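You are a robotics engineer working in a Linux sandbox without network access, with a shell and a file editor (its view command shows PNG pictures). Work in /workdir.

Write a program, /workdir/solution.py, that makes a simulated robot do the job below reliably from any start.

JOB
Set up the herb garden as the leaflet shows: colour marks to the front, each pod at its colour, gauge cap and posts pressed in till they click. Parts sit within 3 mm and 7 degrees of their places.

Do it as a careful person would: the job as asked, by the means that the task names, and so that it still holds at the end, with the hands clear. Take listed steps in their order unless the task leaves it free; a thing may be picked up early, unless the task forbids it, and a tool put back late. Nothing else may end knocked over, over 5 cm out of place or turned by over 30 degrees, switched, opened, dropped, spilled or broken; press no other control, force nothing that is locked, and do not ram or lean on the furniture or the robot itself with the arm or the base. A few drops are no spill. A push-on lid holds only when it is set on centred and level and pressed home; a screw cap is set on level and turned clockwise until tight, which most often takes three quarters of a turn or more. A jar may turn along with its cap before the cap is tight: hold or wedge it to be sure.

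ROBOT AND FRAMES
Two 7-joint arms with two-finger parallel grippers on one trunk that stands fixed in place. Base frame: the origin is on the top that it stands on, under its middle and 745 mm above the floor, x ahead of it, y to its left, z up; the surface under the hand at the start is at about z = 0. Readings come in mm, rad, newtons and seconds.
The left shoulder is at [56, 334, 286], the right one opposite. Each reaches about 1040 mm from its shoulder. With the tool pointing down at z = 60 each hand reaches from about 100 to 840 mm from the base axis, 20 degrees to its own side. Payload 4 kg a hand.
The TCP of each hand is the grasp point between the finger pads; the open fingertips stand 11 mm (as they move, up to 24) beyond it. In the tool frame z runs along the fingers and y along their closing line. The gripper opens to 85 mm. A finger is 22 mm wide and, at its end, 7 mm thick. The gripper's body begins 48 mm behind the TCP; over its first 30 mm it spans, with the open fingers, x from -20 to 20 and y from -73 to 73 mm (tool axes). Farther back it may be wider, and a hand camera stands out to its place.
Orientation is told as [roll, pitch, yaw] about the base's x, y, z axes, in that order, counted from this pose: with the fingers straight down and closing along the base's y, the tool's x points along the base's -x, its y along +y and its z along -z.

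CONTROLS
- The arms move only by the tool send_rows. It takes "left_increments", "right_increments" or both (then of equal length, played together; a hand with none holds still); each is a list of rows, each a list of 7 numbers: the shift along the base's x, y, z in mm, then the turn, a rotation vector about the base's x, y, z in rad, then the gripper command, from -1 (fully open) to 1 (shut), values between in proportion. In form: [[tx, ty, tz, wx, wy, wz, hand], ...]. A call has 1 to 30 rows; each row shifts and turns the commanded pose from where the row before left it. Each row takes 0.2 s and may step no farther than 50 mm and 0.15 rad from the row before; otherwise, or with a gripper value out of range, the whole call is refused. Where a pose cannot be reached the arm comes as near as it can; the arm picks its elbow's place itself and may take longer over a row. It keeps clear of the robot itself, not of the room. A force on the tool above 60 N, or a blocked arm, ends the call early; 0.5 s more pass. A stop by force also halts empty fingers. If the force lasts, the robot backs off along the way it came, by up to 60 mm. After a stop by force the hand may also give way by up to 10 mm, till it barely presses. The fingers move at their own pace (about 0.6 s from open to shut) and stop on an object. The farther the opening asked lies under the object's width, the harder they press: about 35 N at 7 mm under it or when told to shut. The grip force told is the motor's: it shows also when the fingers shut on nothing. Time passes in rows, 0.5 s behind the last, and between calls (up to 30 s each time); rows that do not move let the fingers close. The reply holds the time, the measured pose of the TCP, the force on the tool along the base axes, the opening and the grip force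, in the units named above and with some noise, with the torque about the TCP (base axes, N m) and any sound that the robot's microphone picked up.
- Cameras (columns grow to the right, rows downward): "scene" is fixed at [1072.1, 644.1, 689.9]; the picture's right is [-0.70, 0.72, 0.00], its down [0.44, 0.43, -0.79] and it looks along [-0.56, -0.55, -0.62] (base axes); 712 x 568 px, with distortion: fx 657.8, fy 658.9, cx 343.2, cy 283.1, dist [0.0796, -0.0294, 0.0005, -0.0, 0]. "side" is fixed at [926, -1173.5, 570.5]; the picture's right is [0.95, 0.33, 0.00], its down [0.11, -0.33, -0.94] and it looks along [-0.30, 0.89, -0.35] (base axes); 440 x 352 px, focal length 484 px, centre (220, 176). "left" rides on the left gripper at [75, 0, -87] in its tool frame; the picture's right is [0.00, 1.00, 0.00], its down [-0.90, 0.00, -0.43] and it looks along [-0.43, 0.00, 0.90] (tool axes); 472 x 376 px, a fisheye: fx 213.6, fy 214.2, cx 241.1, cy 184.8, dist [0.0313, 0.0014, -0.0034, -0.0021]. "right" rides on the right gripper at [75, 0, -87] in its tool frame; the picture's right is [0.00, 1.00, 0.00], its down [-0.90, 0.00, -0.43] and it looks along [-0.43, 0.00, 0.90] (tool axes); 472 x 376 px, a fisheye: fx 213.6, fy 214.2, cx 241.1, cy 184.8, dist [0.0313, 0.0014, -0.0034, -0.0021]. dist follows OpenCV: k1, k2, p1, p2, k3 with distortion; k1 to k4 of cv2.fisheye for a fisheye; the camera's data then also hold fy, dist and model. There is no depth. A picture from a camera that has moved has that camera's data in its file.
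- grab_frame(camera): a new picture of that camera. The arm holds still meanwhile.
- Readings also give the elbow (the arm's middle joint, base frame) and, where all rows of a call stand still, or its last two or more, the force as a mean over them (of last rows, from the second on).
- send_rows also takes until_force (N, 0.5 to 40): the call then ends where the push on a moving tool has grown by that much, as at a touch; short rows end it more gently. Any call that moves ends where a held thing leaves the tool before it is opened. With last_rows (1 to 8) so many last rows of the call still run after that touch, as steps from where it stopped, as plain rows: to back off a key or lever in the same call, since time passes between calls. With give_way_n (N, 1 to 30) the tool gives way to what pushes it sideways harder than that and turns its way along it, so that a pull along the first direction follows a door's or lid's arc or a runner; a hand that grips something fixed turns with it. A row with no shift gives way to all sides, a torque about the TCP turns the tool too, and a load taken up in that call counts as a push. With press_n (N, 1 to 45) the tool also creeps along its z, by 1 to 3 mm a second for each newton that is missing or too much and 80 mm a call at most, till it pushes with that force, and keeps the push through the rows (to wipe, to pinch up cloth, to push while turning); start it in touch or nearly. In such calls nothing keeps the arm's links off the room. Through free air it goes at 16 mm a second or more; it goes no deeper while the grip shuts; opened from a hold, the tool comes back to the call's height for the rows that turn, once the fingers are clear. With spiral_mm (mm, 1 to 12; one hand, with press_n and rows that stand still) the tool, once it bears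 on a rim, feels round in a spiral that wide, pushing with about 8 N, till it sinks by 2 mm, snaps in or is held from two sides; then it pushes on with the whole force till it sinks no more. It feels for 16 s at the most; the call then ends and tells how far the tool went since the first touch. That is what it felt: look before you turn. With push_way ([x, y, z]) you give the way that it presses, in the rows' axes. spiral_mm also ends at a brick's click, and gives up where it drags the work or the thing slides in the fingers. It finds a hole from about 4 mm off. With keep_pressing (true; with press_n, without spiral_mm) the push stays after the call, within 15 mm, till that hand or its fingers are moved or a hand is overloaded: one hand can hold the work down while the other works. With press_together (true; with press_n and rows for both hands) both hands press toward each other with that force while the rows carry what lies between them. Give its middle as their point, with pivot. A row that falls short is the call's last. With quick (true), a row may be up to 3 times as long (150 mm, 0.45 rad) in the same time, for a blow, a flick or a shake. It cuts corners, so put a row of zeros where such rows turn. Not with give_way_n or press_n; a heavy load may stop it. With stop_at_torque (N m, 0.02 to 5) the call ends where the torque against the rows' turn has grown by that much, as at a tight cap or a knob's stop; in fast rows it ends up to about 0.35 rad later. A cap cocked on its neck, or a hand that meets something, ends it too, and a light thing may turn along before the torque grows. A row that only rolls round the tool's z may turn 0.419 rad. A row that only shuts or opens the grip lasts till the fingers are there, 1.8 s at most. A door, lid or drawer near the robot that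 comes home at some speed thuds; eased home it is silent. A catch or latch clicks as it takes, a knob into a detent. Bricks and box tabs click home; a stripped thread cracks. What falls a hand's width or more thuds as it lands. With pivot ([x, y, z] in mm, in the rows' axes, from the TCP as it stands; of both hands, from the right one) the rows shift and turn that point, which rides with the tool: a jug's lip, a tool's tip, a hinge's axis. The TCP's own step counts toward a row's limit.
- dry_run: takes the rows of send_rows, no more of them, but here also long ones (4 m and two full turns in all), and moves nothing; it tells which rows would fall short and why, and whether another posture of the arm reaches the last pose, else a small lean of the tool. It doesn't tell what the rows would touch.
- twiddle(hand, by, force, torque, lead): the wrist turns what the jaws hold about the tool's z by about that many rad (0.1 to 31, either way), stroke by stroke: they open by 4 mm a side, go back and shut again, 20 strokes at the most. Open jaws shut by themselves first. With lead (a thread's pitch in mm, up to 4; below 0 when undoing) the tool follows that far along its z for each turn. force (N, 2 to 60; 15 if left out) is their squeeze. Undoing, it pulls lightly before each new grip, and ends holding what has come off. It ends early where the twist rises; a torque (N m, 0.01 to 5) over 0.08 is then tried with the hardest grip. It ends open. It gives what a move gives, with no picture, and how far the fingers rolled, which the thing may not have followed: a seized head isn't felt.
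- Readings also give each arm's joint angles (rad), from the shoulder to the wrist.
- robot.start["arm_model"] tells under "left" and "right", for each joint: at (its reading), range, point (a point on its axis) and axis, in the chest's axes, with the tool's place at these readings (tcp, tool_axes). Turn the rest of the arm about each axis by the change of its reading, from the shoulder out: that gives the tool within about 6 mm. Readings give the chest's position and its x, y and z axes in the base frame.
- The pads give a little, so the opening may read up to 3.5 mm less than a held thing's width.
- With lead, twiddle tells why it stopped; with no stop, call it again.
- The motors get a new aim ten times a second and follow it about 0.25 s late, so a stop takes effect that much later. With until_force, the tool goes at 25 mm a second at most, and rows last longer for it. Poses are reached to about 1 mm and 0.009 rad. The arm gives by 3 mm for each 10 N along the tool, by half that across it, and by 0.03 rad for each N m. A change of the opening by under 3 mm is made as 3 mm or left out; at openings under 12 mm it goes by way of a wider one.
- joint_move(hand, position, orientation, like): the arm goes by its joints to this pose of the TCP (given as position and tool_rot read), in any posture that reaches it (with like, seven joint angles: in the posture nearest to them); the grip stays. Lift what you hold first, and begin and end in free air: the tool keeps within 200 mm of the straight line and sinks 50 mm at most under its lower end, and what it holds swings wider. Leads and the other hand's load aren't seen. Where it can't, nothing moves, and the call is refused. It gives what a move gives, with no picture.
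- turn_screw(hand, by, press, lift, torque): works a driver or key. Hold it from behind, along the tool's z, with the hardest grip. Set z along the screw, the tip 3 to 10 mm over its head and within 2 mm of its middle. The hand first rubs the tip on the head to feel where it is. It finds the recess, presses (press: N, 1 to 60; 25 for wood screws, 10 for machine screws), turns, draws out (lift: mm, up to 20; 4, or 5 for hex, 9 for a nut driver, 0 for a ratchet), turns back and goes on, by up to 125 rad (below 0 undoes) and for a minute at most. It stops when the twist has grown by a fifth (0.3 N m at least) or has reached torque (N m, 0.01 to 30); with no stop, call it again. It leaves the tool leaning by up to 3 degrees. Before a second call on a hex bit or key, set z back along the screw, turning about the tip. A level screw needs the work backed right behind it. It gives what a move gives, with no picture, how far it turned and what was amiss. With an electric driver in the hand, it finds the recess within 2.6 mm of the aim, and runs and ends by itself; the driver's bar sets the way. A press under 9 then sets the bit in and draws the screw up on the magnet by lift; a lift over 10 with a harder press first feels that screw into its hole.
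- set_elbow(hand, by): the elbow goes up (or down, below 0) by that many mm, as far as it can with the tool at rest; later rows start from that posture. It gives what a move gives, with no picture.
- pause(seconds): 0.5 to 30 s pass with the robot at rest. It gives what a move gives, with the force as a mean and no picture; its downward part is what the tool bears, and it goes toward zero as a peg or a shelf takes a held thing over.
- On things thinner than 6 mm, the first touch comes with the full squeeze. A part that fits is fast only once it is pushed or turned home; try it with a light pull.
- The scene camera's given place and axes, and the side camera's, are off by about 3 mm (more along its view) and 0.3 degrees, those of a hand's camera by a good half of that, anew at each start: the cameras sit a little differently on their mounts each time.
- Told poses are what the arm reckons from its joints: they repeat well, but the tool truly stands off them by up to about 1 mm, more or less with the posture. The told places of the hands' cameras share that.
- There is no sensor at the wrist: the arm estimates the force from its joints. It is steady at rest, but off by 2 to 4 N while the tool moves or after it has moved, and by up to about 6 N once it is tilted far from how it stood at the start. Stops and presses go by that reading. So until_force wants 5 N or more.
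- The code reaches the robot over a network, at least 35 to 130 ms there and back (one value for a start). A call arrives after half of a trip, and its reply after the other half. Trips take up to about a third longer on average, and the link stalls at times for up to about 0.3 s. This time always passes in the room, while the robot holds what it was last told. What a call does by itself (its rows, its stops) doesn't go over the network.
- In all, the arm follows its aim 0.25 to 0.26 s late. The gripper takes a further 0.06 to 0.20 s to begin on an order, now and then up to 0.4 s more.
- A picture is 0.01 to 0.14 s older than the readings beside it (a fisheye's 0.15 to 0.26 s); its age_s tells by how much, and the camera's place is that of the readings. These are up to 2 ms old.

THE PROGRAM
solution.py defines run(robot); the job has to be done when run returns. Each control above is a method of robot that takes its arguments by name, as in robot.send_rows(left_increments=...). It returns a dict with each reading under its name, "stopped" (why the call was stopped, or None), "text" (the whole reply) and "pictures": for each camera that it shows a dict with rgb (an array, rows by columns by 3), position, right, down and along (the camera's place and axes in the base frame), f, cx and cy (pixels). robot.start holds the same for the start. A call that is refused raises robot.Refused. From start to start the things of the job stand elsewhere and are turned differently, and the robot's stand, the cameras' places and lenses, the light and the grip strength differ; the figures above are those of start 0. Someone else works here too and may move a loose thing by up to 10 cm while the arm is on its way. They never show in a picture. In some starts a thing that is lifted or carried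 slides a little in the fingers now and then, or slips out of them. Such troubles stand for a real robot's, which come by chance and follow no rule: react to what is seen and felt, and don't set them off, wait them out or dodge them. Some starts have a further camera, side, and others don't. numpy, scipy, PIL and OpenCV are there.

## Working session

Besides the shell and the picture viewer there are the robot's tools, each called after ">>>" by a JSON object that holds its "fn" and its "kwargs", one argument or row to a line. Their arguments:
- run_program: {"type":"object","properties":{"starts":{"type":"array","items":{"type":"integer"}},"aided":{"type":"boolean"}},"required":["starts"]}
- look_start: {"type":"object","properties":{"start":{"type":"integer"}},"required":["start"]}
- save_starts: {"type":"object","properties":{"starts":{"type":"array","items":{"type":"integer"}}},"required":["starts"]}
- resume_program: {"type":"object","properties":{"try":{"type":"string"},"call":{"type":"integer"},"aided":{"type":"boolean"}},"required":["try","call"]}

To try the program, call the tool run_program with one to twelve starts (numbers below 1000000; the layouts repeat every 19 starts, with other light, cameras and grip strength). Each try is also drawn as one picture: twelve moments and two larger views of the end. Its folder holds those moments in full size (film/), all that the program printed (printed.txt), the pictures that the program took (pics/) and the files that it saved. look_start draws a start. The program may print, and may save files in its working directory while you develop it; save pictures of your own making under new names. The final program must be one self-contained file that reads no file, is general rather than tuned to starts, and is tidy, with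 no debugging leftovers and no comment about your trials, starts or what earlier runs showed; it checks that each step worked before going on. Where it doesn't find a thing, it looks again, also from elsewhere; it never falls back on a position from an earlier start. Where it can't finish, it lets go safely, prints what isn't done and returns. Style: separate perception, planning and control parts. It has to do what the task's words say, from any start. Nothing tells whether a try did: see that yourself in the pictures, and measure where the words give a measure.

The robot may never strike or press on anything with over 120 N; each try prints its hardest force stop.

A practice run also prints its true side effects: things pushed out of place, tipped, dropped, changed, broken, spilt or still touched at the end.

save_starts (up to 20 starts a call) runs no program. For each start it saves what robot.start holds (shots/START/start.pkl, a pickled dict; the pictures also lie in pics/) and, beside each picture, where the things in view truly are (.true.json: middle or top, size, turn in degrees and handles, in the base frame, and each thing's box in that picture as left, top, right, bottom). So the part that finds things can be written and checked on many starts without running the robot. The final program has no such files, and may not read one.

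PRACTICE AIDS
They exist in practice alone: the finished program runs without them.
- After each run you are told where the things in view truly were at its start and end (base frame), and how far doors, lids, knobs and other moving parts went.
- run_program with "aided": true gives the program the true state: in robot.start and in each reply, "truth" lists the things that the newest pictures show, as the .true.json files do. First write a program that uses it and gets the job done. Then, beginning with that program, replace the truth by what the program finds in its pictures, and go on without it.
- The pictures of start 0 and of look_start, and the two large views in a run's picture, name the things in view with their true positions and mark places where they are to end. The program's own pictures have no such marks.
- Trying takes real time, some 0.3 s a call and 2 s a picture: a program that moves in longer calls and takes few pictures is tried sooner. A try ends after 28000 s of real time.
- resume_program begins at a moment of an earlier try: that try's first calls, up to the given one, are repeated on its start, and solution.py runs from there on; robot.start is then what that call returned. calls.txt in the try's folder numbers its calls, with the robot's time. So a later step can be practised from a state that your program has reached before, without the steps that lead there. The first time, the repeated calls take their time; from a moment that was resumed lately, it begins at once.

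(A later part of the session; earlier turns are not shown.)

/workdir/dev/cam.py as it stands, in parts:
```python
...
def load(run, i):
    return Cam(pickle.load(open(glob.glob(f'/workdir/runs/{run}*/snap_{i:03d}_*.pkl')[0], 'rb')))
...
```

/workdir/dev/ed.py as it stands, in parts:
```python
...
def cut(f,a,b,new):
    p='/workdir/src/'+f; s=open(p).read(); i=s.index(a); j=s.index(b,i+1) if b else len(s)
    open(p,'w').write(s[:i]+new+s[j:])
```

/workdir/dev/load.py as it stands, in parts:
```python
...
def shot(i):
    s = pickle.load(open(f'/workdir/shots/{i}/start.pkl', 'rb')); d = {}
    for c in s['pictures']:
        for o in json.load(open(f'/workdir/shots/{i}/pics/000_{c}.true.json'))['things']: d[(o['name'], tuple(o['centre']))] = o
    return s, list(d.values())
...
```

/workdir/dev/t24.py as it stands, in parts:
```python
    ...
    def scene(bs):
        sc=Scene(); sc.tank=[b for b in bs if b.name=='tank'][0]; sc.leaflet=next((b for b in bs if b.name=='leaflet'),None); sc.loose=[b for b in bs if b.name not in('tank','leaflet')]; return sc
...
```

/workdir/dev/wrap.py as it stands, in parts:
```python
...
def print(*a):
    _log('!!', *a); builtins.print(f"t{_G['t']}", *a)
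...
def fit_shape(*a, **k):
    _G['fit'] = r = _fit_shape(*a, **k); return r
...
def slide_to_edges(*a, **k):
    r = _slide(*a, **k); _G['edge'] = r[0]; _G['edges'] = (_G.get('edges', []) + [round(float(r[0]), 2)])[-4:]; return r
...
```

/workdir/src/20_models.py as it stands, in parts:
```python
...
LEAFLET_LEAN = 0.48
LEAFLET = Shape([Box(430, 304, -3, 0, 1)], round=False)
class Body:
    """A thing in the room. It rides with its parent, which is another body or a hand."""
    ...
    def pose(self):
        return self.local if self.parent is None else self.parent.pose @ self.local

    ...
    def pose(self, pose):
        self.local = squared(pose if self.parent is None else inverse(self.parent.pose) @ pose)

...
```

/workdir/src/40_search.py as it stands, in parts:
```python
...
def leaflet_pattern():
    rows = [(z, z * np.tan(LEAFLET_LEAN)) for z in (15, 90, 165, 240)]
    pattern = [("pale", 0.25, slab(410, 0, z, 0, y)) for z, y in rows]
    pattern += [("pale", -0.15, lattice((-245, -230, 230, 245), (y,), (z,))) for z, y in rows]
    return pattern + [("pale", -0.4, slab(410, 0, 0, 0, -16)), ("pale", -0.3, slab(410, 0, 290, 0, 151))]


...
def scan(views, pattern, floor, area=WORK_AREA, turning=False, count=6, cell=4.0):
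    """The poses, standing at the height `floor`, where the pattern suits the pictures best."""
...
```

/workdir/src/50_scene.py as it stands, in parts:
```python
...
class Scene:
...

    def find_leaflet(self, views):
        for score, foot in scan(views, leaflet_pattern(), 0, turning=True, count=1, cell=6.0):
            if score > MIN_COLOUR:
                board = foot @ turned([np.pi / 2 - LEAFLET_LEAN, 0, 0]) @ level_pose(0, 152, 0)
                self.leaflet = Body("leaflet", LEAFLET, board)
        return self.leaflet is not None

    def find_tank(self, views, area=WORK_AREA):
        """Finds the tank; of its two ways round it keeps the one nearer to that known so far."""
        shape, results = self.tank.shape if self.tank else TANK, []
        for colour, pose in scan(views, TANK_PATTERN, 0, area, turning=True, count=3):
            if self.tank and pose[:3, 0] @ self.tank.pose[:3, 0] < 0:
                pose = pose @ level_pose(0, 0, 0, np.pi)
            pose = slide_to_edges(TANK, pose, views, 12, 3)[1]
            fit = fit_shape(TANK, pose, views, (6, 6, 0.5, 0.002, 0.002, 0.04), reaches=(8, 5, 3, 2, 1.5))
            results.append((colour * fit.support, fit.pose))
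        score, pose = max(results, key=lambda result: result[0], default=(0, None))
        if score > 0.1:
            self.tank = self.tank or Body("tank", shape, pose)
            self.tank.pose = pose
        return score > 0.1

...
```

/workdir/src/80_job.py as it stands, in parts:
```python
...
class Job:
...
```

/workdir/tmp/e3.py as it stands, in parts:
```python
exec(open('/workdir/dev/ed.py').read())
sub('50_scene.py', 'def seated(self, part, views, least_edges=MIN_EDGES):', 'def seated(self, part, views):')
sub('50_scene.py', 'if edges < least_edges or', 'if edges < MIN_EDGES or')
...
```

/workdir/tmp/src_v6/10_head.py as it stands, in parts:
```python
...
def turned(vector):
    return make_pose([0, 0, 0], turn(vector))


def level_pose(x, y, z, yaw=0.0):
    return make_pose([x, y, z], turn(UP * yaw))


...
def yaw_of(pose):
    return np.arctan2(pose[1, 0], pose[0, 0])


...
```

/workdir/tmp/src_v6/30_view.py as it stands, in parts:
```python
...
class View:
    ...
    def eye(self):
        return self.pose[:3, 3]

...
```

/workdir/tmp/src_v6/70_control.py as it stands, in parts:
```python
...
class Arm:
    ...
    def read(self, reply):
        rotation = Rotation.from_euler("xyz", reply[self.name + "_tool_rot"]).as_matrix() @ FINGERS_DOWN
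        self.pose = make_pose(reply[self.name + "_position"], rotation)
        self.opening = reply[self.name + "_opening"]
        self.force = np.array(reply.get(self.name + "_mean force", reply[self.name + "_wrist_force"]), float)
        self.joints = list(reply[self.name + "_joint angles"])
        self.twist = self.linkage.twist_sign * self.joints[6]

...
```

```bash
cd /workdir && cat src/30_view.py | sed -n 1,254p
```

```text
# ---------------------------------------------------------------------------
# Perception: pictures
# ---------------------------------------------------------------------------

def told_pose(picture):
    left, _, right = np.linalg.svd(np.array([picture["right"], picture["down"], picture["along"]], float).T)
    return make_pose(picture["position"], left @ right)


class View:
    """One picture with its camera. `mount` corrects the camera's told pose."""

    def __init__(self, picture, mount=np.eye(4)):
        self.told = told_pose(picture)
        self.pose = self.told @ mount
        self.focal = np.array([picture["f"], picture.get("fy", picture["f"])], float)
        self.centre = np.array([picture["cx"], picture["cy"]], float)
        self.dist = np.array(picture.get("dist", np.zeros(5)), float)
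        self.fisheye = picture.get("model") == "fisheye"
        self.image = cv2.GaussianBlur(np.asarray(picture["rgb"], np.float32), (0, 0), 0.6)
        self.size = np.array(self.image.shape[1::-1])
        self.free = np.zeros(self.image.shape[:2], np.uint8)
        self.free[3:-3, 3:-3] = 1
        if self.fisheye:
            rows, columns = np.indices(self.free.shape)
            self.free[np.hypot(columns - self.size[0] / 2, rows - self.size[1] / 2) > 0.53 * self.size[0]] = 0
        self.wood = np.zeros(3, np.float32)
        self._maps = {}

    @property
    def eye(self):
        return self.pose[:3, 3]

    def project(self, points):
        local = (points - self.eye) @ self.pose[:3, :3]
        flat, depth, k = local[..., :2], local[..., 2:], self.dist
        if self.fisheye:
            radius = np.linalg.norm(flat, axis=-1, keepdims=True) + 1e-9
            angle = np.minimum(np.arctan2(radius, depth), 1.5)
            square = angle * angle
            bent = angle * (1 + square * (k[0] + square * (k[1] + square * (k[2] + square * k[3]))))
            return flat / radius * bent * self.focal + self.centre
        flat = flat / np.maximum(depth, 1.0)
        square = np.minimum((flat * flat).sum(-1, keepdims=True), 1.5)
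        tangential = 2 * flat * (flat @ k[[3, 2]])[..., None] + square * k[[3, 2]]
        return (flat * (1 + square * (k[0] + square * (k[1] + square * k[4]))) + tangential) * self.focal + self.centre

    def at(self, layer, pixels):
        """The values of a picture-sized layer at the nearest pixels."""
        index = np.clip(np.rint(pixels), 0, self.size - 1).astype(np.intp)
        return layer[index[..., 1], index[..., 0]]

    def shows(self, pixels):
        return self.at(self.free, pixels) > 0

    def hide(self, corners, margin=2):
        """Takes the convex body with these corners out of the picture."""
        spans = corners[:, None, None] + (corners - corners[:, None])[:, :, None] * np.linspace(0, 0.5, 4)[:, None]
        hull = cv2.convexHull(np.rint(self.project(spans.reshape(-1, 3))).clip(-5000, 5000).astype(np.int32))
        cv2.fillConvexPoly(self.free, hull, 0)
        cv2.polylines(self.free, [hull], True, 0, 2 * margin)

    def hide_balls(self, centres, radii):
        ahead = (centres - self.eye) @ self.pose[:3, 2] > 0
        sizes = 1.2 * self.focal[0] * (radii + 4) / np.linalg.norm(centres - self.eye, axis=1)
        for pixel, size in zip(self.project(centres[ahead]), sizes[ahead]):
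            cv2.circle(self.free, np.rint(pixel).astype(int).tolist(), int(size) + 1, 0, -1)

    def without(self, bodies):
        """The same picture with these bodies taken out of it."""
        view = copy.copy(self)
        view.free = self.free.copy()
        for body in bodies:
            for solid in body.shape.solids:
                corners = transform(body.pose, solid.vertices[::max(len(solid.vertices) // 24, 1)])
                if ((corners - self.eye) @ self.pose[:3, 2] > 0).any():
                    view.hide(corners, 1)
        return view

    def cached(self, key, compute):
        if key not in self._maps:
            self._maps[key] = compute()
        return self._maps[key]

    def log_colours(self):
        """Per pixel: log brightness, log red over green, log blue over green."""
        def compute():
            log = np.log(cv2.GaussianBlur(self.image, (0, 0), 0.7) + 3)
            return np.dstack([log.mean(2), log[..., 0] - log[..., 1], log[..., 2] - log[..., 1]])
        return self.cached("log", compute)

    def edge_tensor(self, blur):
        """Per pixel: the xx, xy and yy products of the colour gradient, relative to the brightness."""
        def compute():
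            smooth = cv2.GaussianBlur(self.image, (0, 0), blur)
            scale = (1 + blur) / 16 / (smooth.mean(2, keepdims=True) + DARK_LEVEL)
            gx, gy = (cv2.Sobel(smooth, cv2.CV_32F, *order) * scale for order in ((1, 0), (0, 1)))
            return np.dstack([(gx * gx).mean(2), (gx * gy).mean(2), (gy * gy).mean(2)])
        return self.cached(("tensor", blur), compute)


# ---------------------------------------------------------------------------
# Perception: fitting a shape's edges to pictures
# ---------------------------------------------------------------------------

DARK_LEVEL = 30.0       # added to the brightness, so that grain in the dark makes no edges
CLEAR_EDGE = 0.025      # relative contrast per pixel of an edge that is plain to see
RAY_STEPS = np.geomspace(1.0, 120.0, 16)


def sample_loop(loop, eye, spacing):
    """Points and directions along a closed line, `spacing` rad apart as seen from the eye."""
    ends = np.roll(loop, -1, 0)
    pieces = np.linspace(0, 1, 9)[:-1, None] if len(loop) < 12 else np.zeros((1, 1))
    starts = (loop[:, None] + (ends - loop)[:, None] * pieces).reshape(-1, 3)
    steps = np.roll(starts, -1, 0) - starts
    sight = unit(starts - eye)
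    arc = np.r_[0, np.cumsum(np.linalg.norm(np.roll(sight, -1, 0) - sight, axis=1))]
    count = max(12, int(arc[-1] / spacing))
    place = np.interp((np.arange(count) + 0.5) / count * arc[-1], arc, np.arange(len(arc)))
    index = np.minimum(place.astype(int), len(starts) - 1)
    return starts[index] + steps[index] * (place - index)[:, None], unit(steps[index])


def silhouette(solid, eye):
    """The solid's outline from the eye, anticlockwise like the lines drawn on a top face."""
    sight = unit(solid.vertices - eye)
    ahead = unit(sight.mean(0))
    for _ in range(20):
        ahead = unit(ahead + 0.1 * sight[np.argmin(sight @ ahead)] * ((sight @ ahead).min() < 0.2))
    across = unit(np.cross(ahead, np.eye(3)[np.argmin(np.abs(ahead))]))
    flat = np.stack([sight @ across, sight @ np.cross(across, ahead)], 1) / np.maximum(sight @ ahead, 1e-3)[:, None]
    return solid.vertices[cv2.convexHull(1000 * flat.astype(np.float32), returnPoints=False)[:, 0]]


class Outline:
    """The edges of a shape at a pose that one view should show, as points in the base frame."""

    def __init__(self, shape, pose, view, others=(), spacing=3.0):
        eye = transform(inverse(pose), view.eye)
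        loops = [(silhouette(solid, eye), solid.tone, None) for solid in shape.solids if solid.tone is not None]
        loops += [(loop, tone, loop[0, 2]) for loop, tone in shape.lines]
        points, tangents, tones = [], [], []
        for loop, tone, height in loops:
            along, direction = sample_loop(loop, eye, spacing / view.focal[0])
            points.append(along)
            tangents.append(direction)
            tones.append(np.full(len(along), tone if height is None or eye[2] > height else 0))
        points, tangents, tones = np.vstack(points), np.vstack(tangents), np.concatenate(tones)
        rays = points[:, None] + unit(eye - points)[:, None] * RAY_STEPS[:, None]
        keep = shape.distance(rays).min(1) > -0.4
        points, whole = transform(pose, points), keep.sum()
        keep &= view.shows(view.project(points))
        for other in others:
            keep[keep] = ~other.hides(points[keep], view.eye)
        self.share = keep.sum() / max(whole, 1)
        self.view, self.points, self.tones = view, points[keep], tones[keep]
        self.blur = shape.softness * view.focal[0] / np.linalg.norm(eye - shape.middle)
        self.pixels = view.project(self.points)
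        direction = unit(view.project(self.points + 0.1 * tangents[keep] @ pose[:3, :3].T) - self.pixels)
        self.outward = np.stack([-direction[:, 1], direction[:, 0]], 1)

    def score(self, offsets, blur):
        """For each shift of the shape: how well the picture's edges follow the outline (about 0 to 1)."""
        pixels = self.view.project(self.points + offsets[:, None])
        xx, xy, yy = np.moveaxis(self.view.at(self.view.edge_tensor(blur), pixels), -1, 0)
        nx, ny = self.outward.T
        across = np.sqrt(np.maximum(nx * nx * xx + 2 * nx * ny * xy + ny * ny * yy, 0))
        along = np.sqrt(np.maximum(xx + yy - across * across, 0))
        agreement = (across - along) / (across + along + CLEAR_EDGE)
        return (agreement * self.view.shows(pixels)).sum(1)

    def match(self, reach):
        """For each point: the outward offset (px) of the likeliest edge within reach, and its weight."""
        reach, margin = reach + self.blur / 2, int(4 * self.blur)
        offsets = 0.5 * np.arange(-int(2 * reach) - 3 - margin, int(2 * reach) + 4 + margin)
        sideways = self.outward[:, ::-1] * [1, -1]
        probes = self.pixels[:, None] + self.outward[:, None] * offsets[:, None]
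        profile = 0
        for side in (-1, 0, 1):
            where = (probes + side * sideways[:, None]).astype(np.float32)
            profile = profile + cv2.remap(self.view.image, where, None, cv2.INTER_CUBIC, None, cv2.BORDER_REPLICATE) / 3
        if margin:
            profile = ndimage.gaussian_filter1d(profile, 2 * self.blur, axis=1)[:, margin:-margin]
            offsets, probes = offsets[margin:-margin], probes[:, margin:-margin]
        slope = profile[:, :-2] - profile[:, 2:]
        size = np.sqrt((slope * slope).mean(2))
        contrast = size * np.hypot(1, self.blur) / (profile[:, 1:-1].mean(2) + DARK_LEVEL)
        contrast *= np.where(slope[..., 1:].sum(2) * self.tones[:, None] < 0, 0.25, 1.0)
        before, here, after = size[:, :-2], size[:, 1:-1], size[:, 2:]
        merit = (contrast / (contrast + 2 * CLEAR_EDGE))[:, 1:-1]
        merit *= (here >= before) & (here > after) & self.view.shows(probes[:, 2:-2])
        places = offsets[2:-2] + 0.25 * (before - after) / np.minimum(before - 2 * here + after, -1e-6)
        best = np.argmax(merit * np.exp(-0.5 * (offsets[2:-2] / reach) ** 2), axis=1)[:, None]
        weight = np.take_along_axis(merit, best, 1)[:, 0]
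        return np.where(weight > 0, np.take_along_axis(places, best, 1)[:, 0], 0), weight

    def gradient(self):
        """Outward motion in the picture (px) for each mm that a point moves along the base's axes."""
        moved = self.view.project(self.points[:, None] + 0.01 * np.eye(3)) - self.pixels[:, None]
        return (moved * self.outward[:, None]).sum(2) / 0.01


@dataclass
class Fit:
    pose: np.ndarray
    support: float      # share of the outline that lies on an edge
    count: int          # points of the outline in view
    weakest: float = 0  # the same share among the points that fix it in the level direction where it is least


def fit_shape(shape, pose, views, freedom, others=(), frame=None, reaches=(4, 3, 2, 1.5, 1.5), mount_freedom=None):
    """Moves the shape till its outline lies on the pictures' edges.

    `freedom` is how far it is expected to shift and turn, along the axes and
    about the origin of `frame`. With `mount_freedom` the mount of the views'
    common camera is adjusted as well, in the views themselves.
    """
    frame = make_pose(pose[:3, 3]) if frame is None else frame
    axes, pivot = frame[:3, :3], frame[:3, 3]
    spread = np.r_[freedom, 0.12, np.full(6, 1e-9) if mount_freedom is None else mount_freedom]
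    total, start, told = np.zeros(13), pose, [view.pose for view in views]
    for reach in reaches:
        rows, gaps, weights = [], [], []
        for view in views:
            outline = Outline(shape, pose, view, others)
            if len(outline.points) == 0:
                continue
            gap, weight = outline.match(reach)
            slope, camera = outline.gradient(), view.pose[:3, :3]
            rows.append(np.c_[slope @ axes, np.cross(outline.points - pivot - axes @ total[:3], slope) @ axes,
                              np.where(outline.tones == 0, 1, outline.tones),
                              -slope @ camera, -np.cross(outline.points - view.eye, slope) @ camera] * spread)
            gaps.append(gap)
            weights.append(weight)
        if not rows:
            return Fit(pose, 0.0, 0)
        rows, gaps, weights = np.vstack(rows), np.concatenate(gaps), np.concatenate(weights)
        gaps, count = gaps - rows[:, 6] * total[6] / spread[6], len(gaps)
        step = np.zeros(13)
        for tolerance in np.geomspace(reach / 1.5, reach / 4, 6):
            trust = weights ** 2 / (1 + ((gaps - rows @ step) / tolerance) ** 2) ** 2 * 10 / np.sqrt(count)
            step = np.linalg.solve(rows.T @ (rows * trust[:, None]) + np.eye(13), rows.T @ (trust * gaps) - total / spread)
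        agree = (np.abs(gaps - rows @ step) < 0.7) & (weights > 0.15)
        facing = np.abs(unit(rows[:, :2] / spread[:2]) @ circle(1, 0, count=8)[:4, :2].T) ** 4
        support, weakest = agree.mean(), (agree @ facing / (facing.sum(0) + 1)).min()
        total += step * spread
        pose = frame @ make_pose(total[:3], turn(total[3:6])) @ inverse(frame) @ start
        if mount_freedom is not None:
            for view, before in zip(views, told):
                view.pose = before @ make_pose(total[7:10], turn(total[10:]))
    return Fit(pose, support, count, weakest)
```

```bash
cd /workdir && cat src/70_control.py; grep -n "LEAFLET" src/20_models.py src/60_plan.py
```

```text
# ---------------------------------------------------------------------------
# Control
# ---------------------------------------------------------------------------

ROWS_PER_CALL = 30
TOUCH_FORCE = 8.0
MAX_PUSH = 54.0
SIDEWAYS_GIVE = 0.15    # mm for each N


class Setback(Exception):
    """A step did not go as planned; it may be tried again after a new look."""


class NoWay(Setback):
    """There is no clear way to where the hand should go."""


class Link:
    """The robot's controls, with a record of what its microphone has picked up."""

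    def __init__(self, robot):
        self.robot, self.start, self.heard = robot, robot.start, []

    def call(self, control, **arguments):
        try:
            reply = getattr(self.robot, control)(**arguments)
        except self.robot.Refused as refusal:
            raise Setback(f"{control} was refused: {refusal}") from refusal
        if reply.get("heard"):
            self.heard.append(str(reply["heard"]))
        return reply

    def snaps(self):
        return sum("snap" in sound or "click" in sound for sound in self.heard)

    def thuds(self):
        return sum("thud" in sound for sound in self.heard)


class Arm:
    """One arm with its gripper. `pose` is the measured pose of the TCP and `aim` the commanded one."""

    def __init__(self, link, name):
        self.link, self.name = link, name
        self.linkage = Linkage(link.start, name)
        self.read(link.start)
        self.aim, self.asked = self.pose, FULL_OPENING
        self.home, self.home_joints = self.pose, self.joints

    def read(self, reply):
        rotation = Rotation.from_euler("xyz", reply[self.name + "_tool_rot"]).as_matrix() @ FINGERS_DOWN
        self.pose = make_pose(reply[self.name + "_position"], rotation)
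        self.opening = reply[self.name + "_opening"]
        self.force = np.array(reply.get(self.name + "_mean force", reply[self.name + "_wrist_force"]), float)
        self.joints = list(reply[self.name + "_joint angles"])
        self.twist = self.linkage.twist_sign * self.joints[6]

    def grips(self, width):
        """Whether something of about that width keeps the jaws from shutting as far as asked."""
        return max(self.asked + 0.9, width - 4) < self.opening < width + 3

    def rows(self, poses):
        grip = float(np.clip(1 - 2 * self.asked / FULL_OPENING, -1, 1))
        return [[*map(float, (last - first)[:3, 3]), *map(float, turn_between(first, last)), grip]
                for first, last in zip([self.aim, *poses], poses)]

    def send(self, poses, **options):
        """Plays one row for each pose; gives the last reply."""
        for index in range(0, len(poses), ROWS_PER_CALL):
            part = list(poses[index:index + ROWS_PER_CALL])
            reply = self.link.call("send_rows", **{self.name + "_increments": self.rows(part)}, **options)
            self.read(reply)
            if reply["stopped"] or "press_n" in options:
                self.aim = make_pose(self.pose[:3, 3], self.aim[:3, :3])
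                break
            self.aim = part[-1]
        return reply

    def way(self, corners, shift, angle):
        """Poses from the aim through the corners, gentle at both ends of each leg."""
        poses, first, near = [], self.aim, self.twist
        for last in corners:
            count = int(np.ceil(self.linkage.steps(first, last, shift, angle, near)))
            sizes = np.r_[0.5, np.ones(max(count - 1, 0)), 0.5]
            poses += list(self.linkage.line(first, last, np.cumsum(sizes) / sizes.sum(), near))
            first, near = last, self.linkage.twist(last, near if count < 3 else 0.0)
        return poses

    def resync(self):
        if np.linalg.norm((self.aim - self.pose)[:3, 3]) > 2.5:
            self.aim = make_pose(self.pose[:3, 3], self.aim[:3, :3])
        if np.linalg.norm(turn_between(self.aim, self.pose)) > 0.016:
            self.aim = make_pose(self.aim[:3, 3], self.pose[:3, :3])

    def can_follow(self, corners):
        poses = self.way(corners, 400, 0.8)
        return "fall short" not in self.link.call("dry_run", **{self.name + "_increments": self.rows(poses)})["text"]

    def travel(self, corners, shift=45.0, angle=0.14):
        self.resync()
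        poses = self.way(corners, shift, angle)
        reply = self.send(poses + poses[-1:])
        if reply["stopped"]:
            raise Setback(f"the {self.name} arm was stopped on its way")
        if np.linalg.norm((self.pose - corners[-1])[:3, 3]) > 6 or np.linalg.norm(turn_between(self.pose, corners[-1])) > 0.05:
            self.aim = self.pose
            raise Setback(f"the {self.name} arm fell short")

    def wound_up(self):
        """Whether one of the joints that roll the arm's links is near its end."""
        return np.abs(self.joints[0:5:2]).max() > 2.6

    def unwind(self):
        """Goes back to the first pose and posture, by the joints."""
        start = self.link.start
        self.read(self.link.call("joint_move", hand=self.name, position=list(start[self.name + "_position"]),
                                 orientation=list(start[self.name + "_tool_rot"]), like=self.home_joints))
        self.aim = self.pose

    def shift(self, offset, step=15.0, **options):
        count = int(np.linalg.norm(offset) / step) + 1
        return self.send([shifted(self.aim, offset * (index + 1) / count) for index in range(count)], **options)

    def lower(self, depth, force=TOUCH_FORCE):
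        """Goes down by `depth` or till it touches; tells whether it touched."""
        return bool(self.shift(-UP * depth, 5.0, until_force=force)["stopped"])

    def wiggle(self, force, width):
        """Feels round for the way in while it pushes down."""
        self.send([self.aim] * 3, press_n=force, push_way=[0, 0, -1], spiral_mm=width)

    def press_till_snap(self):
        """Pushes down harder and harder, giving way sideways, till something snaps, and eases off; tells whether it did."""
        start, snaps, level = self.aim, self.link.snaps(), self.pose[2, 3]
        for _ in range(12):
            if self.link.snaps() > snaps or self.force[2] > MAX_PUSH - 3 or self.pose[2, 3] < level - 10:
                break
            push = UP * np.clip(0.3 * (MAX_PUSH - self.force[2]), 2, 7)
            if self.shift(SIDEWAYS_GIVE * self.force * [1, 1, 0] * (self.force[2] > TOUCH_FORCE) - push, 3.0)["stopped"]:
                break
        self.shift((start - self.aim)[:3, 3] + UP * 3, 8.0)
        return self.link.snaps() > snaps

    def set_opening(self, opening):
        self.asked = min(opening, FULL_OPENING)
        return self.send([self.aim])

    def settle(self, goal, probes, tolerance, tries=5):
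        """Corrects the aim till the probes (points in the tool frame) are where the goal puts them."""
        for attempt in range(tries + 1):
            misses = transform(goal, probes) - transform(self.pose, probes)
            miss = np.linalg.norm(misses[:, :2], axis=1).max()
            if miss < tolerance * (1 + 0.15 * attempt) or attempt == tries:
                return miss
            rotation = turn_between(self.pose, goal)
            spread = np.linalg.norm((misses - misses.mean(0))[:, :2], axis=1).max()
            if np.linalg.norm(rotation) < 0.012:
                rotation = rotation * UP * (spread > tolerance / 2)
            lever = transform(self.pose, probes).mean(0) - self.pose[:3, 3]
            offset = (misses.mean(0) - np.cross(rotation, lever)) * (1.0 if miss > 2 else 0.7)
            target = make_pose(self.aim[:3, 3] + offset, turn(rotation) @ self.aim[:3, :3])
            self.send(self.way([target], 15, 0.08))


class Cameras:
    """Takes pictures, with the robot masked out and the mounts as far as they are calibrated."""

    def __init__(self, link, arms):
        self.link, self.arms = link, arms
        pictures = link.start["pictures"]
        self.fixed = [name for name in pictures if name not in arms]
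        self.mounts = {name: np.eye(4) for name in pictures}
        self.in_tool = {name: inverse(arm.pose) @ told_pose(pictures[name]) for name, arm in arms.items()}
        self.woods = {}
        self.first_views = [self.view(name, picture) for name, picture in pictures.items()]

    def view(self, name, picture):
        view = View(picture, self.mounts[name])
        for arm in self.arms.values():
            balls = hand_balls(arm.opening)
            if arm.name == name:
                arm.pose = view.told @ inverse(self.in_tool[name])
            if arm.name == name or name in self.fixed:
                balls = balls[balls[:, 2] < -70]
                for block in hand_blocks(arm.opening):
                    view.hide(transform(arm.pose, block), 1 if name in self.fixed else 2)
            if arm.name != name:
                view.hide_balls(ball_centres(arm.pose, balls), balls[:, 3])
        if name not in self.woods:
            self.woods[name] = wood_colour(view, np.mean([arm.pose[:3, 3] for arm in self.arms.values()], 0))
        view.wood = self.woods[name]
        return view

    def take(self, name):
        return self.view(name, self.link.call("grab_frame", camera=name)["pictures"][name])

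    def take_pair(self, arm):
        """A picture from the hand and one from the side."""
        return [self.take(name) for name in [arm.name] + self.fixed[:1]]


src/20_models.py:80:LEAFLET_LEAN = 0.48
src/20_models.py:81:LEAFLET = Shape([Box(430, 304, -3, 0, 1)], round=False)
```

>>> {"fn": "save_starts", "kwargs": {
  "starts": [19,20,21,22,23,24,25,26,27,28,29,30,31,32,33,34,35,36,37,41]
}}

```text
shots/19: start.pkl, pics/000_scene.true.json, pics/000_right.true.json, pics/000_left.true.json, pics/000_side.true.json
shots/20: start.pkl, pics/000_scene.true.json, pics/000_right.true.json, pics/000_left.true.json, pics/000_side.true.json
shots/21: start.pkl, pics/000_scene.true.json, pics/000_right.true.json, pics/000_left.true.json, pics/000_side.true.json
shots/22: start.pkl, pics/000_scene.true.json, pics/000_right.true.json, pics/000_left.true.json, pics/000_side.true.json
shots/23: start.pkl, pics/000_scene.true.json, pics/000_right.true.json, pics/000_left.true.json, pics/000_side.true.json
shots/24: start.pkl, pics/000_scene.true.json, pics/000_right.true.json, pics/000_left.true.json, pics/000_side.true.json
shots/25: start.pkl, pics/000_scene.true.json, pics/000_right.true.json, pics/000_left.true.json, pics/000_side.true.json
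shots/26: start.pkl, pics/000_scene.true.json, pics/000_right.true.json, pics/000_left.true.json, pics/000_side.true.json
shots/27: start.pkl, pics/000_scene.true.json, pics/000_right.true.json, pics/000_left.true.json, pics/000_side.true.json
shots/28: start.pkl, pics/000_scene.true.json, pics/000_right.true.json, pics/000_left.true.json, pics/000_side.true.json
shots/29: start.pkl, pics/000_scene.true.json, pics/000_right.true.json, pics/000_left.true.json, pics/000_side.true.json
shots/30: start.pkl, pics/000_scene.true.json, pics/000_right.true.json, pics/000_left.true.json, pics/000_side.true.json
shots/31: start.pkl, pics/000_scene.true.json, pics/000_right.true.json, pics/000_left.true.json, pics/000_side.true.json
shots/32: start.pkl, pics/000_scene.true.json, pics/000_right.true.json, pics/000_left.true.json, pics/000_side.true.json
shots/33: start.pkl, pics/000_scene.true.json, pics/000_right.true.json, pics/000_left.true.json, pics/000_side.true.json
shots/34: start.pkl, pics/000_scene.true.json, pics/000_right.true.json, pics/000_left.true.json, pics/000_side.true.json
shots/35: start.pkl, pics/000_scene.true.json, pics/000_right.true.json, pics/000_left.true.json, pics/000_side.true.json
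shots/36: start.pkl, pics/000_scene.true.json, pics/000_right.true.json, pics/000_left.true.json, pics/000_side.true.json
shots/37: start.pkl, pics/000_scene.true.json, pics/000_right.true.json, pics/000_left.true.json, pics/000_side.true.json
shots/41: start.pkl, pics/000_scene.true.json, pics/000_right.true.json, pics/000_left.true.json, pics/000_side.true.json
```

```bash
cd /workdir && cat > dev/t26.py <<'EOF'
exec(open('dev/load.py').read())
import os
class R:
    Refused=Exception
    def __init__(s,st): s.start=st
ids=[int(a) for a in sys.argv[1:]] or sorted(int(d) for d in os.listdir('shots'))
for i in ids:
    s,things=shot(i)
    job=Job(R(s)); vs=job.cameras.first_views
    t=time.time()
    tank=next(o for o in things if 'tank' in o['name'])
    out=[]
    for score,foot in scan(vs, leaflet_pattern(), 0, turning=True, count=4, cell=6.0):
        board = foot @ turned([np.pi / 2 - LEAFLET_LEAN, 0, 0]) @ level_pose(0, 152, 0)
        e,p=slide_to_edges(LEAFLET,board,vs,12,3)
        f=fit_shape(LEAFLET,p,vs,(8,8,2,0.02,0.02,0.04),reaches=(10,6,4,3,2))
        out.append(f"{score:.2f} e{e:.2f} s{f.support:.2f}/{f.count} {foot[:2,3].round()} {np.degrees(yaw_of(foot)):.0f}")
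    print(i,len(vs),np.round(tank['centre'][:2]),' | '.join(out),f'{time.time()-t:.1f}s')
EOF
python dev/t26.py
```

```text
0 4 [532.  -9.] 0.63 e0.41 s0.47/505 [290.  16.] 80 | 0.58 e0.23 s0.19/124 [ 44. 658.] 120 | 0.57 e0.04 s0.18/146 [-100. -320.] -88 | 0.51 e0.08 s0.28/150 [-82. 430.] -64 3.0s
1 4 [461. -50.] 0.77 e0.45 s0.64/458 [254.  16.] 88 | 0.61 e0.16 s0.47/338 [ 74. 136.] -156 | 0.56 e0.13 s0.37/345 [ 62. -62.] -32 | 0.54 e0.05 s0.19/352 [134.  46.] 140 3.0s
2 4 [525. -80.] 0.85 e0.38 s0.64/466 [284. -50.] 88 | 0.52 e0.05 s0.26/328 [68. 28.] -116 | 0.50 e0.02 s0.38/383 [  86. -194.] -24 | 0.48 e0.07 s0.22/480 [ 284. -206.] 64 2.9s
3 4 [483.  21.] 0.77 e0.37 s0.44/564 [314.  -2.] 84 | 0.57 e0.05 s0.25/141 [-100. -350.] -92 | 0.44 e0.04 s0.27/434 [ 98. 118.] -144 | 0.43 e0.08 s0.27/174 [  26. -428.] 48 2.9s
4 4 [517.  72.] 0.77 e0.36 s0.59/446 [308.  34.] 84 | 0.49 e0.01 s0.22/366 [110. 262.] 24 | 0.48 e0.04 s0.23/372 [116. -20.] -40 | 0.48 e0.05 s0.19/305 [ 44. 418.] -156 2.8s
5 4 [551.  -6.] 0.83 e0.39 s0.54/450 [284.  52.] 88 | 0.66 e0.17 s0.41/134 [  32. -518.] 56 | 0.62 e0.05 s0.29/217 [ 62. 124.] -124 | 0.56 e0.07 s0.34/318 [  92. -104.] -16 2.8s
6 4 [499.  14.] 0.76 e0.31 s0.42/500 [296.  10.] 92 | 0.63 e0.08 s0.28/146 [  38. -488.] 48 | 0.51 e-0.01 s0.32/139 [-100. -398.] -88 | 0.50 e0.11 s0.24/489 [266.  82.] 108 2.8s
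7 4 [526. 151.] 0.86 e0.37 s0.40/496 [290.  34.] 92 | 0.43 e0.06 s0.25/340 [ 56. -26.] -28 | 0.42 e0.05 s0.31/399 [ 80. 160.] -160 | 0.42 e0.07 s0.24/423 [266. 184.] 116 3.0s
8 4 [560.  64.] 0.85 e0.35 s0.57/540 [326. -38.] 92 | 0.47 e0.18 s0.34/100 [ -94. -380.] -96 | 0.47 e0.06 s0.22/522 [326. 112.] 104 | 0.44 e0.04 s0.26/448 [122.  46.] -120 2.9s
9 4 [553.  65.] 0.69 e0.33 s0.55/517 [284.  34.] 80 | 0.55 e0.01 s0.29/127 [-100. -320.] -88 | 0.54 e0.11 s0.24/115 [ 650. -800.] -40 | 0.54 e-0.01 s0.16/191 [  74. -440.] 44 2.8s
10 4 [529.  28.] 0.74 e0.35 s0.67/462 [308. -26.] 88 | 0.65 e0.31 s0.33/158 [  56. -476.] 44 | 0.54 e-0.03 s0.25/220 [  98. -110.] -56 | 0.50 e0.20 s0.33/166 [ 80. 532.] 120 2.9s
11 4 [520. -17.] 0.72 e0.39 s0.56/519 [290.  52.] 92 | 0.51 e0.00 s0.23/141 [-100.  406.] -92 | 0.50 e-0.01 s0.27/118 [-94. 454.] -92 | 0.47 e0.06 s0.35/370 [104. -26.] -32 2.9s
12 4 [527. -27.] 0.77 e0.37 s0.55/553 [302.  22.] 92 | 0.57 e0.07 s0.28/428 [ 68. 130.] -152 | 0.56 e0.06 s0.24/220 [  32. -440.] 40 | 0.54 e0.07 s0.20/246 [  62. -410.] 44 2.9s
13 4 [ 535. -106.] 0.81 e0.39 s0.62/490 [284. -26.] 92 | 0.66 e0.23 s0.19/144 [ 68. 460.] 124 | 0.64 e0.25 s0.35/105 [ 38. 496.] 128 | 0.56 e0.05 s0.44/62 [-94. 364.] -88 2.9s
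14 4 [526. -20.] 0.87 e0.49 s0.49/452 [302.  40.] 92 | 0.48 e0.06 s0.23/281 [ 74. 178.] -124 | 0.46 e0.07 s0.35/369 [ 92. -32.] -28 | 0.45 e0.15 s0.39/211 [32. 22.] -88 2.9s
15 4 [552.  26.] 0.73 e0.35 s0.48/550 [284. -74.] 84 | 0.51 e0.17 s0.29/159 [  20. -488.] 60 | 0.49 e0.05 s0.26/244 [  74. -392.] 64 | 0.49 e0.03 s0.42/202 [  44. -344.] 84 2.8s
16 4 [ 370. -380.] 0.75 e0.33 s0.63/483 [ 278. -128.] 48 | 0.55 e0.04 s0.23/277 [-100. -188.] -88 | 0.54 e0.05 s0.32/276 [  92. -182.] -8 | 0.52 e0.05 s0.35/284 [ 122. -272.] 0 2.8s
17 4 [493. -17.] 0.80 e0.32 s0.45/529 [278.  46.] 96 | 0.63 e0.07 s0.29/192 [ 26. 112.] -140 | 0.62 e0.09 s0.35/152 [ 2. 88.] -136 | 0.61 e0.02 s0.36/151 [-34.  70.] -124 2.8s
18 4 [524. -35.] 0.84 e0.36 s0.56/479 [278.  10.] 96 | 0.62 e0.08 s0.40/402 [ 86. 100.] -148 | 0.53 e0.03 s0.28/356 [ 80. -92.] -20 | 0.49 e-0.03 s0.33/293 [  56. -152.] -24 2.8s
19 4 [532.  -9.] 0.61 e0.37 s0.48/547 [284.  16.] 80 | 0.50 e0.12 s0.30/318 [116. 304.] 164 | 0.48 e0.03 s0.21/216 [-94. 286.] -104 | 0.46 e0.06 s0.28/194 [-94. 226.] -92 2.8s
20 4 [461. -50.] 0.76 e0.39 s0.50/498 [254.  16.] 88 | 0.58 e0.13 s0.37/173 [  14. -482.] 56 | 0.58 e0.04 s0.25/412 [ 44. 118.] -136 | 0.58 e0.04 s0.23/189 [  32. -458.] 56 2.8s
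21 4 [525. -80.] 0.83 e0.43 s0.58/397 [290. -50.] 88 | 0.51 e0.02 s0.20/163 [  20. -398.] -32 | 0.49 e0.04 s0.23/397 [ 212. -104.] 20 | 0.48 e0.11 s0.31/254 [ 98. 148.] -176 2.9s
22 4 [483.  21.] 0.76 e0.41 s0.44/533 [308. -14.] 84 | 0.43 e0.12 s0.34/115 [ -94. -350.] -88 | 0.40 e0.16 s0.38/94 [ -94. -380.] -92 | 0.39 e0.16 s0.26/152 [  44. -518.] 48 2.8s
23 4 [517.  72.] 0.75 e0.38 s0.50/536 [314.  34.] 84 | 0.58 e0.09 s0.39/137 [  56. -458.] 48 | 0.54 e0.10 s0.29/105 [-100. -410.] -88 | 0.51 e0.03 s0.26/393 [116. 130.] -136 2.8s
24 4 [551.  -6.] 0.73 e0.37 s0.48/461 [284.  46.] 88 | 0.51 e0.15 s0.47/306 [ 92. 142.] -152 | 0.47 e0.07 s0.34/214 [ 44. 196.] -148 | 0.46 e0.06 s0.35/191 [ 26. 160.] -140 2.9s
25 4 [499.  14.] 0.78 e0.37 s0.64/466 [296.  10.] 88 | 0.49 e0.03 s0.32/293 [98. 52.] -8 | 0.47 e0.10 s0.27/276 [ 44. 418.] -156 | 0.46 e0.06 s0.26/252 [ 38. 370.] -156 2.8s
26 4 [526. 151.] 0.71 e0.32 s0.34/450 [290.  46.] 92 | 0.55 e0.11 s0.22/121 [ 86. 418.] 144 | 0.52 e0.17 s0.39/154 [122. 382.] 144 | 0.49 e0.14 s0.31/422 [296. 100.] 100 2.8s
27 4 [560.  64.] 0.86 e0.36 s0.67/524 [320. -56.] 88 | 0.53 e0.12 s0.23/285 [ 86. 148.] 28 | 0.52 e0.08 s0.23/403 [212. 280.] 132 | 0.50 e0.13 s0.36/211 [ 26. 112.] 28 2.9s
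28 4 [553.  65.] 0.70 e0.33 s0.44/542 [278.  40.] 80 | 0.60 e0.05 s0.12/120 [-100. -332.] -88 | 0.53 e0.11 s0.23/120 [ 626. -782.] -40 | 0.52 e0.00 s0.23/366 [  62. -116.] -28 2.8s
29 4 [529.  28.] 0.55 e0.04 s0.28/162 [-100.  100.] -88 | 0.55 e0.29 s0.51/477 [302. -56.] 84 | 0.52 e0.28 s0.49/479 [308. -32.] 84 | 0.47 e0.00 s0.25/254 [  38. -164.] -28 2.9s
30 4 [520. -17.] 0.76 e0.32 s0.57/559 [290.  40.] 88 | 0.49 e0.05 s0.27/151 [-94. 448.] -92 | 0.49 e0.05 s0.31/524 [ 92. 190.] -160 | 0.47 e0.08 s0.29/203 [ 26. 490.] 116 3.0s
31 4 [527. -27.] 0.82 e0.36 s0.66/445 [302.  22.] 92 | 0.57 e0.03 s0.22/200 [  56. -464.] 48 | 0.52 e0.03 s0.20/191 [  80. -440.] 56 | 0.52 e-0.01 s0.22/248 [ 32. 388.] 92 2.8s
32 4 [ 535. -106.] 0.73 e0.32 s0.49/539 [290. -26.] 92 | 0.52 e0.06 s0.23/147 [ 44. 448.] 140 | 0.51 e0.12 s0.33/369 [80. 88.] -152 | 0.51 e0.05 s0.25/155 [ 68. 454.] 132 2.9s
33 4 [526. -20.] 0.66 e0.35 s0.63/487 [308.  58.] 92 | 0.53 e0.07 s0.34/367 [  98. -104.] -16 | 0.52 e0.03 s0.23/215 [ 44. 184.] -148 | 0.51 e0.00 s0.22/123 [  20. -458.] 56 2.9s
34 4 [552.  26.] 0.87 e0.38 s0.70/375 [284. -68.] 84 | 0.57 e0.07 s0.24/347 [ 284. -176.] 68 | 0.48 e0.07 s0.28/426 [296.  58.] 72 | 0.46 e0.09 s0.27/204 [ 98. 154.] -144 3.0s
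35 4 [ 370. -380.] 0.69 e0.36 s0.59/476 [ 290. -116.] 52 | 0.56 e0.02 s0.27/77 [122. 850.] 180 | 0.47 e0.08 s0.36/50 [-94. 652.] -92 | 0.42 e0.04 s0.33/82 [116. 718.] -4 2.8s
36 4 [493. -17.] 0.75 e0.30 s0.54/481 [290.  40.] 100 | 0.56 e0.18 s0.46/479 [296.  -2.] 92 | 0.53 e0.05 s0.16/227 [ 56. 376.] -156 | 0.51 e0.05 s0.16/210 [ 92. 262.] 24 3.0s
37 4 [524. -35.] 0.73 e0.45 s0.67/501 [284.   4.] 96 | 0.56 e0.15 s0.30/440 [230.  16.] 116 | 0.56 e0.01 s0.21/145 [  38. -452.] 44 | 0.48 e0.16 s0.48/351 [  98. -164.] -12 2.8s
41 4 [483.  21.] 0.82 e0.32 s0.57/508 [314. -14.] 84 | 0.52 e0.01 s0.19/162 [  56. -476.] 52 | 0.50 e0.04 s0.24/425 [128. 106.] -140 | 0.49 e0.02 s0.27/369 [104.  88.] -128 2.8s
```

```bash
cd /workdir && cp -r src tmp/src_v7 && cat > tmp/e4.py <<'EOF'
exec(open('/workdir/dev/ed.py').read())
cut('50_scene.py','    def find_leaflet','    def find_tank','''    def find_leaflet(self, views):
        """Finds the leaflet, which stands tall beside the work; of the pale boards it is the one with most outline."""
        results = []
        for colour, foot in scan(views, leaflet_pattern(), 0, turning=True, count=6, cell=6.0):
            board = foot @ turned([np.pi / 2 - LEAFLET_LEAN, 0, 0]) @ level_pose(0, 152, 0)
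            edges, board = slide_to_edges(LEAFLET, board, views, 28, 4)
            fit = fit_shape(LEAFLET, board, views, (8, 8, 1, 0.005, 0.005, 0.05), reaches=(10, 6, 4, 3, 2))
            results.append((colour * np.nan_to_num(edges) * fit.support * fit.count / 100, fit.pose))
        for _, board in best_of(results, 1):
            self.leaflet = Body("leaflet", LEAFLET, board)
        return self.leaflet is not None

''')
EOF
python tmp/e4.py
cat > dev/t26.py <<'EOF'
exec(open('dev/load.py').read())
import os
class R:
    Refused=Exception
    def __init__(s,st): s.start=st
noside=sys.argv[1]=='n'
ids=[int(a) for a in sys.argv[2:]] or sorted((int(d) for d in os.listdir('shots')),key=lambda i:(i%19,i))
_b=best_of
def best_of(r,c):
    global last; last=sorted((round(float(x[0]),2) for x in r),reverse=True); return _b(r,c)
for i in ids:
    s,things=shot(i)
    if noside: s['pictures'].pop('side',None)
    job=Job(R(s)); vs=job.cameras.first_views
    ok=job.scene.find_leaflet(vs); l=last[:4]
    P=job.scene.leaflet.pose if ok else np.eye(4)
    tank=next(o for o in things if 'tank' in o['name'])
    okt=job.scene.find_tank(vs)
    print(i%19,i,ok,l,P[:3,3].round(),f'{np.degrees(yaw_of(P)):.0f}','tank',okt,okt and (job.scene.tank.pose[:2,3]-tank['centre'][:2]).round())
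EOF
(python dev/t26.py s > tmp/o1.txt &  python dev/t26.py n > tmp/o2.txt; wait); paste -d'|' tmp/o1.txt <(cut -d' ' -f3- tmp/o2.txt) | sed -E 's/ +/ /g; s/\[ /[/g; s/True/T/g'
```

```text
0 0 T [0.59, 0.03, 0.02, 0.02] [222. 27. 134.] 81 tank T [1. -3.]|T [0.58, 0.03, 0.02, 0.02] [222. 27. 134.] 81 tank T [1. -3.]
0 19 T [0.48, 0.04, 0.03, 0.02] [215. 31. 135.] 81 tank T [-2. -2.]|T [0.4, 0.09, 0.05, 0.02] [217. 30. 135.] 80 tank T [-2. -1.]
1 1 T [0.91, 0.13, 0.09, 0.03] [182. 17. 134.] 89 tank T [-0. 0.]|T [0.1, 0.02, 0.01, 0.01] [181. -70. 135.] 89 tank T [-0. 0.]
1 20 T [0.6, 0.04, 0.03, 0.03] [180. 23. 136.] 89 tank T [-3. -0.]|T [0.62, 0.02, 0.02, 0.02] [180. 23. 136.] 89 tank T [0. 8.]
2 2 T [1.05, 0.03, 0.03, 0.02] [216. -48. 135.] 86 tank T [-2. -0.]|T [0.72, 0.08, 0.04, 0.02] [216. -48. 135.] 86 tank T [-2. -1.]
2 21 T [0.56, 0.05, 0.03, 0.02] [214. -47. 136.] 87 tank T [-1. 2.]|T [0.41, 0.1, 0.06, 0.05] [216. -55. 135.] 86 tank T [1. 0.]
3 3 T [0.69, 0.04, 0.03, 0.02] [241. -9. 135.] 84 tank T [-1. -2.]|T [0.67, 0.06, 0.04, 0.03] [241. -9. 135.] 84 tank T [-1. -3.]
3 22 T [0.7, 0.04, 0.02, 0.02] [242. -1. 134.] 83 tank T [-1. -0.]|T [0.47, 0.34, 0.19, 0.03] [242. -2. 135.] 84 tank T [-2. -1.]
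3 41 T [0.41, 0.03, 0.03, 0.03] [238. -2. 136.] 85 tank T [-5. -3.]|T [0.31, 0.03, 0.01, 0.01] [241. -12. 135.] 83 tank T [-1. -2.]
4 4 T [0.69, 0.02, 0.02, 0.01] [236. 49. 135.] 86 tank T [-2. 1.]|T [0.49, 0.23, 0.02, 0.01] [234. 41. 135.] 85 tank T [-2. 0.]
4 23 T [0.63, 0.1, 0.03, 0.03] [236. 38. 136.] 84 tank T [-0. -1.]|T [0.47, 0.06, 0.05, 0.04] [238. 38. 135.] 86 tank T [-1. -1.]
5 5 T [0.76, 0.07, 0.04, 0.02] [210. 56. 135.] 89 tank T [0. 2.]|T [0.54, 0.03, 0.02, 0.02] [210. 59. 135.] 89 tank T [0. 2.]
5 24 T [0.43, 0.1, 0.03, 0.02] [212. 52. 135.] 89 tank T [2. -2.]|T [0.41, 0.05, 0.04, 0.03] [212. 62. 135.] 90 tank T [4. -1.]
6 6 T [0.44, 0.09, 0.07, 0.05] [222. -2. 135.] 90 tank T [1. -2.]|T [0.6, 0.06, 0.04, 0.03] [224. 6. 135.] 91 tank T [1. -1.]
6 25 T [0.67, 0.03, 0.03, 0.02] [220. 6. 136.] 91 tank T [-1. -1.]|T [0.56, 0.16, 0.07, 0.04] [220. -2. 136.] 91 tank T [-1. -0.]
7 7 T [0.68, 0.05, 0.03, 0.03] [220. 24. 135.] 91 tank T [-3. 1.]|T [0.63, 0.08, 0.05, 0.04] [220. 23. 135.] 91 tank T [5. -8.]
7 26 T [0.38, 0.14, 0.05, 0.03] [223. 38. 135.] 93 tank T [1. 0.]|T [0.41, 0.11, 0.1, 0.03] [223. 38. 135.] 93 tank T [1. 0.]
8 8 T [0.8, 0.06, 0.04, 0.04] [253. -34. 136.] 90 tank T [-1. -1.]|T [0.6, 0.06, 0.05, 0.03] [252. -35. 135.] 91 tank T [-1. -1.]
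8 27 T [0.61, 0.06, 0.05, 0.04] [248. -46. 135.] 90 tank T [-4. -3.]|T [0.49, 0.1, 0.06, 0.04] [247. -46. 136.] 90 tank T [-4. -3.]
9 9 T [0.67, 0.01, 0.01, 0.01] [219. 33. 134.] 79 tank T [-1. -3.]|T [0.49, 0.04, 0.03, 0.02] [219. 33. 134.] 79 tank T [-1. -2.]
9 28 T [0.44, 0.02, 0.02, 0.01] [217. 45. 136.] 77 tank T [-4. 3.]|T [0.4, 0.04, 0.03, 0.02] [217. 45. 136.] 77 tank T [-5. 3.]
10 10 T [0.66, 0.12, 0.07, 0.04] [238. -25. 135.] 87 tank T [0. 1.]|T [0.38, 0.08, 0.04, 0.03] [238. -29. 135.] 86 tank T [0. 1.]
10 29 T [0.32, 0.28, 0.02, 0.01] [241. -25. 134.] 86 tank T [-2. 2.]|T [0.26, 0.06, 0.01, 0.01] [240. -36. 134.] 86 tank T [-594. -274.]
11 11 T [0.86, 0.03, 0.02, 0.01] [220. 39. 135.] 90 tank T [-1. -1.]|T [0.75, 0.03, 0.03, 0.02] [220. 39. 135.] 90 tank T [-2. -1.]
11 30 T [0.5, 0.05, 0.02, 0.01] [222. 46. 135.] 90 tank T [-1. -0.]|T [0.51, 0.04, 0.02, 0.02] [220. 45. 135.] 89 tank T [-0. -1.]
12 12 T [0.54, 0.06, 0.04, 0.02] [230. 24. 135.] 93 tank T [-1. -2.]|T [0.66, 0.04, 0.03, 0.01] [230. 24. 135.] 93 tank T [-1. -3.]
12 31 T [0.45, 0.02, 0.02, 0.02] [230. 16. 135.] 92 tank T [0. -1.]|T [0.55, 0.05, 0.03, 0.02] [228. 14. 136.] 92 tank T [-0. -1.]
13 13 T [0.58, 0.04, 0.04, 0.04] [217. -21. 135.] 91 tank T [1. -2.]|T [0.51, 0.08, 0.07, 0.07] [214. -24. 135.] 90 tank T [2. -2.]
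13 32 T [0.43, 0.08, 0.07, 0.02] [220. -26. 134.] 90 tank T [4. -1.]|T [0.15, 0.04, 0.02, 0.01] [221. -18. 134.] 90 tank T [4. -2.]
14 14 T [1.05, 0.06, 0.06, 0.05] [233. 44. 135.] 92 tank T [1. -3.]|T [0.84, 0.14, 0.08, 0.06] [232. 44. 134.] 92 tank T [1. 1.]
14 33 T [0.42, 0.03, 0.02, 0.02] [231. 44. 135.] 91 tank T [-1. -0.]|T [0.51, 0.12, 0.02, 0.01] [231. 54. 136.] 92 tank T [-2. 4.]
15 15 T [0.66, 0.05, 0.04, 0.04] [214. -60. 135.] 87 tank T [-1. -4.]|T [0.5, 0.15, 0.02, 0.02] [214. -60. 135.] 87 tank T [-1. -0.]
15 34 T [0.65, 0.06, 0.03, 0.02] [215. -67. 135.] 87 tank T [2. -2.]|T [0.56, 0.09, 0.05, 0.02] [215. -68. 135.] 87 tank T [3. -2.]
16 16 T [0.58, 0.03, 0.03, 0.03] [218. -79. 134.] 51 tank T [-0. -1.]|T [0.39, 0.13, 0.03, 0.02] [218. -79. 135.] 51 tank T [-0. -0.]
16 35 T [0.67, 0.02, 0.01, 0.01] [221. -80. 135.] 52 tank T [-0. -1.]|T [0.48, 0.09, 0.04, 0.03] [221. -80. 135.] 52 tank T [-0. -1.]
17 17 T [0.56, 0.06, 0.05, 0.03] [213. 40. 135.] 98 tank T [-1. 3.]|T [0.41, 0.03, 0.02, 0.02] [213. 40. 136.] 98 tank T [-1. 3.]
17 36 T [0.52, 0.23, 0.03, 0.03] [218. 38. 133.] 98 tank T [1. -1.]|T [0.63, 0.33, 0.14, 0.11] [219. 32. 133.] 98 tank T [1. -1.]
18 18 T [0.52, 0.1, 0.02, 0.01] [210. -2. 135.] 96 tank T [-1. -3.]|T [0.36, 0.2, 0.07, 0.02] [210. -2. 136.] 96 tank T [-1. -3.]
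18 37 T [0.78, 0.11, 0.1, 0.01] [212. -4. 136.] 97 tank T [-1. -1.]|T [0.73, 0.1, 0.05, 0.03] [210. 9. 136.] 97 tank T [-1. -1.]
```

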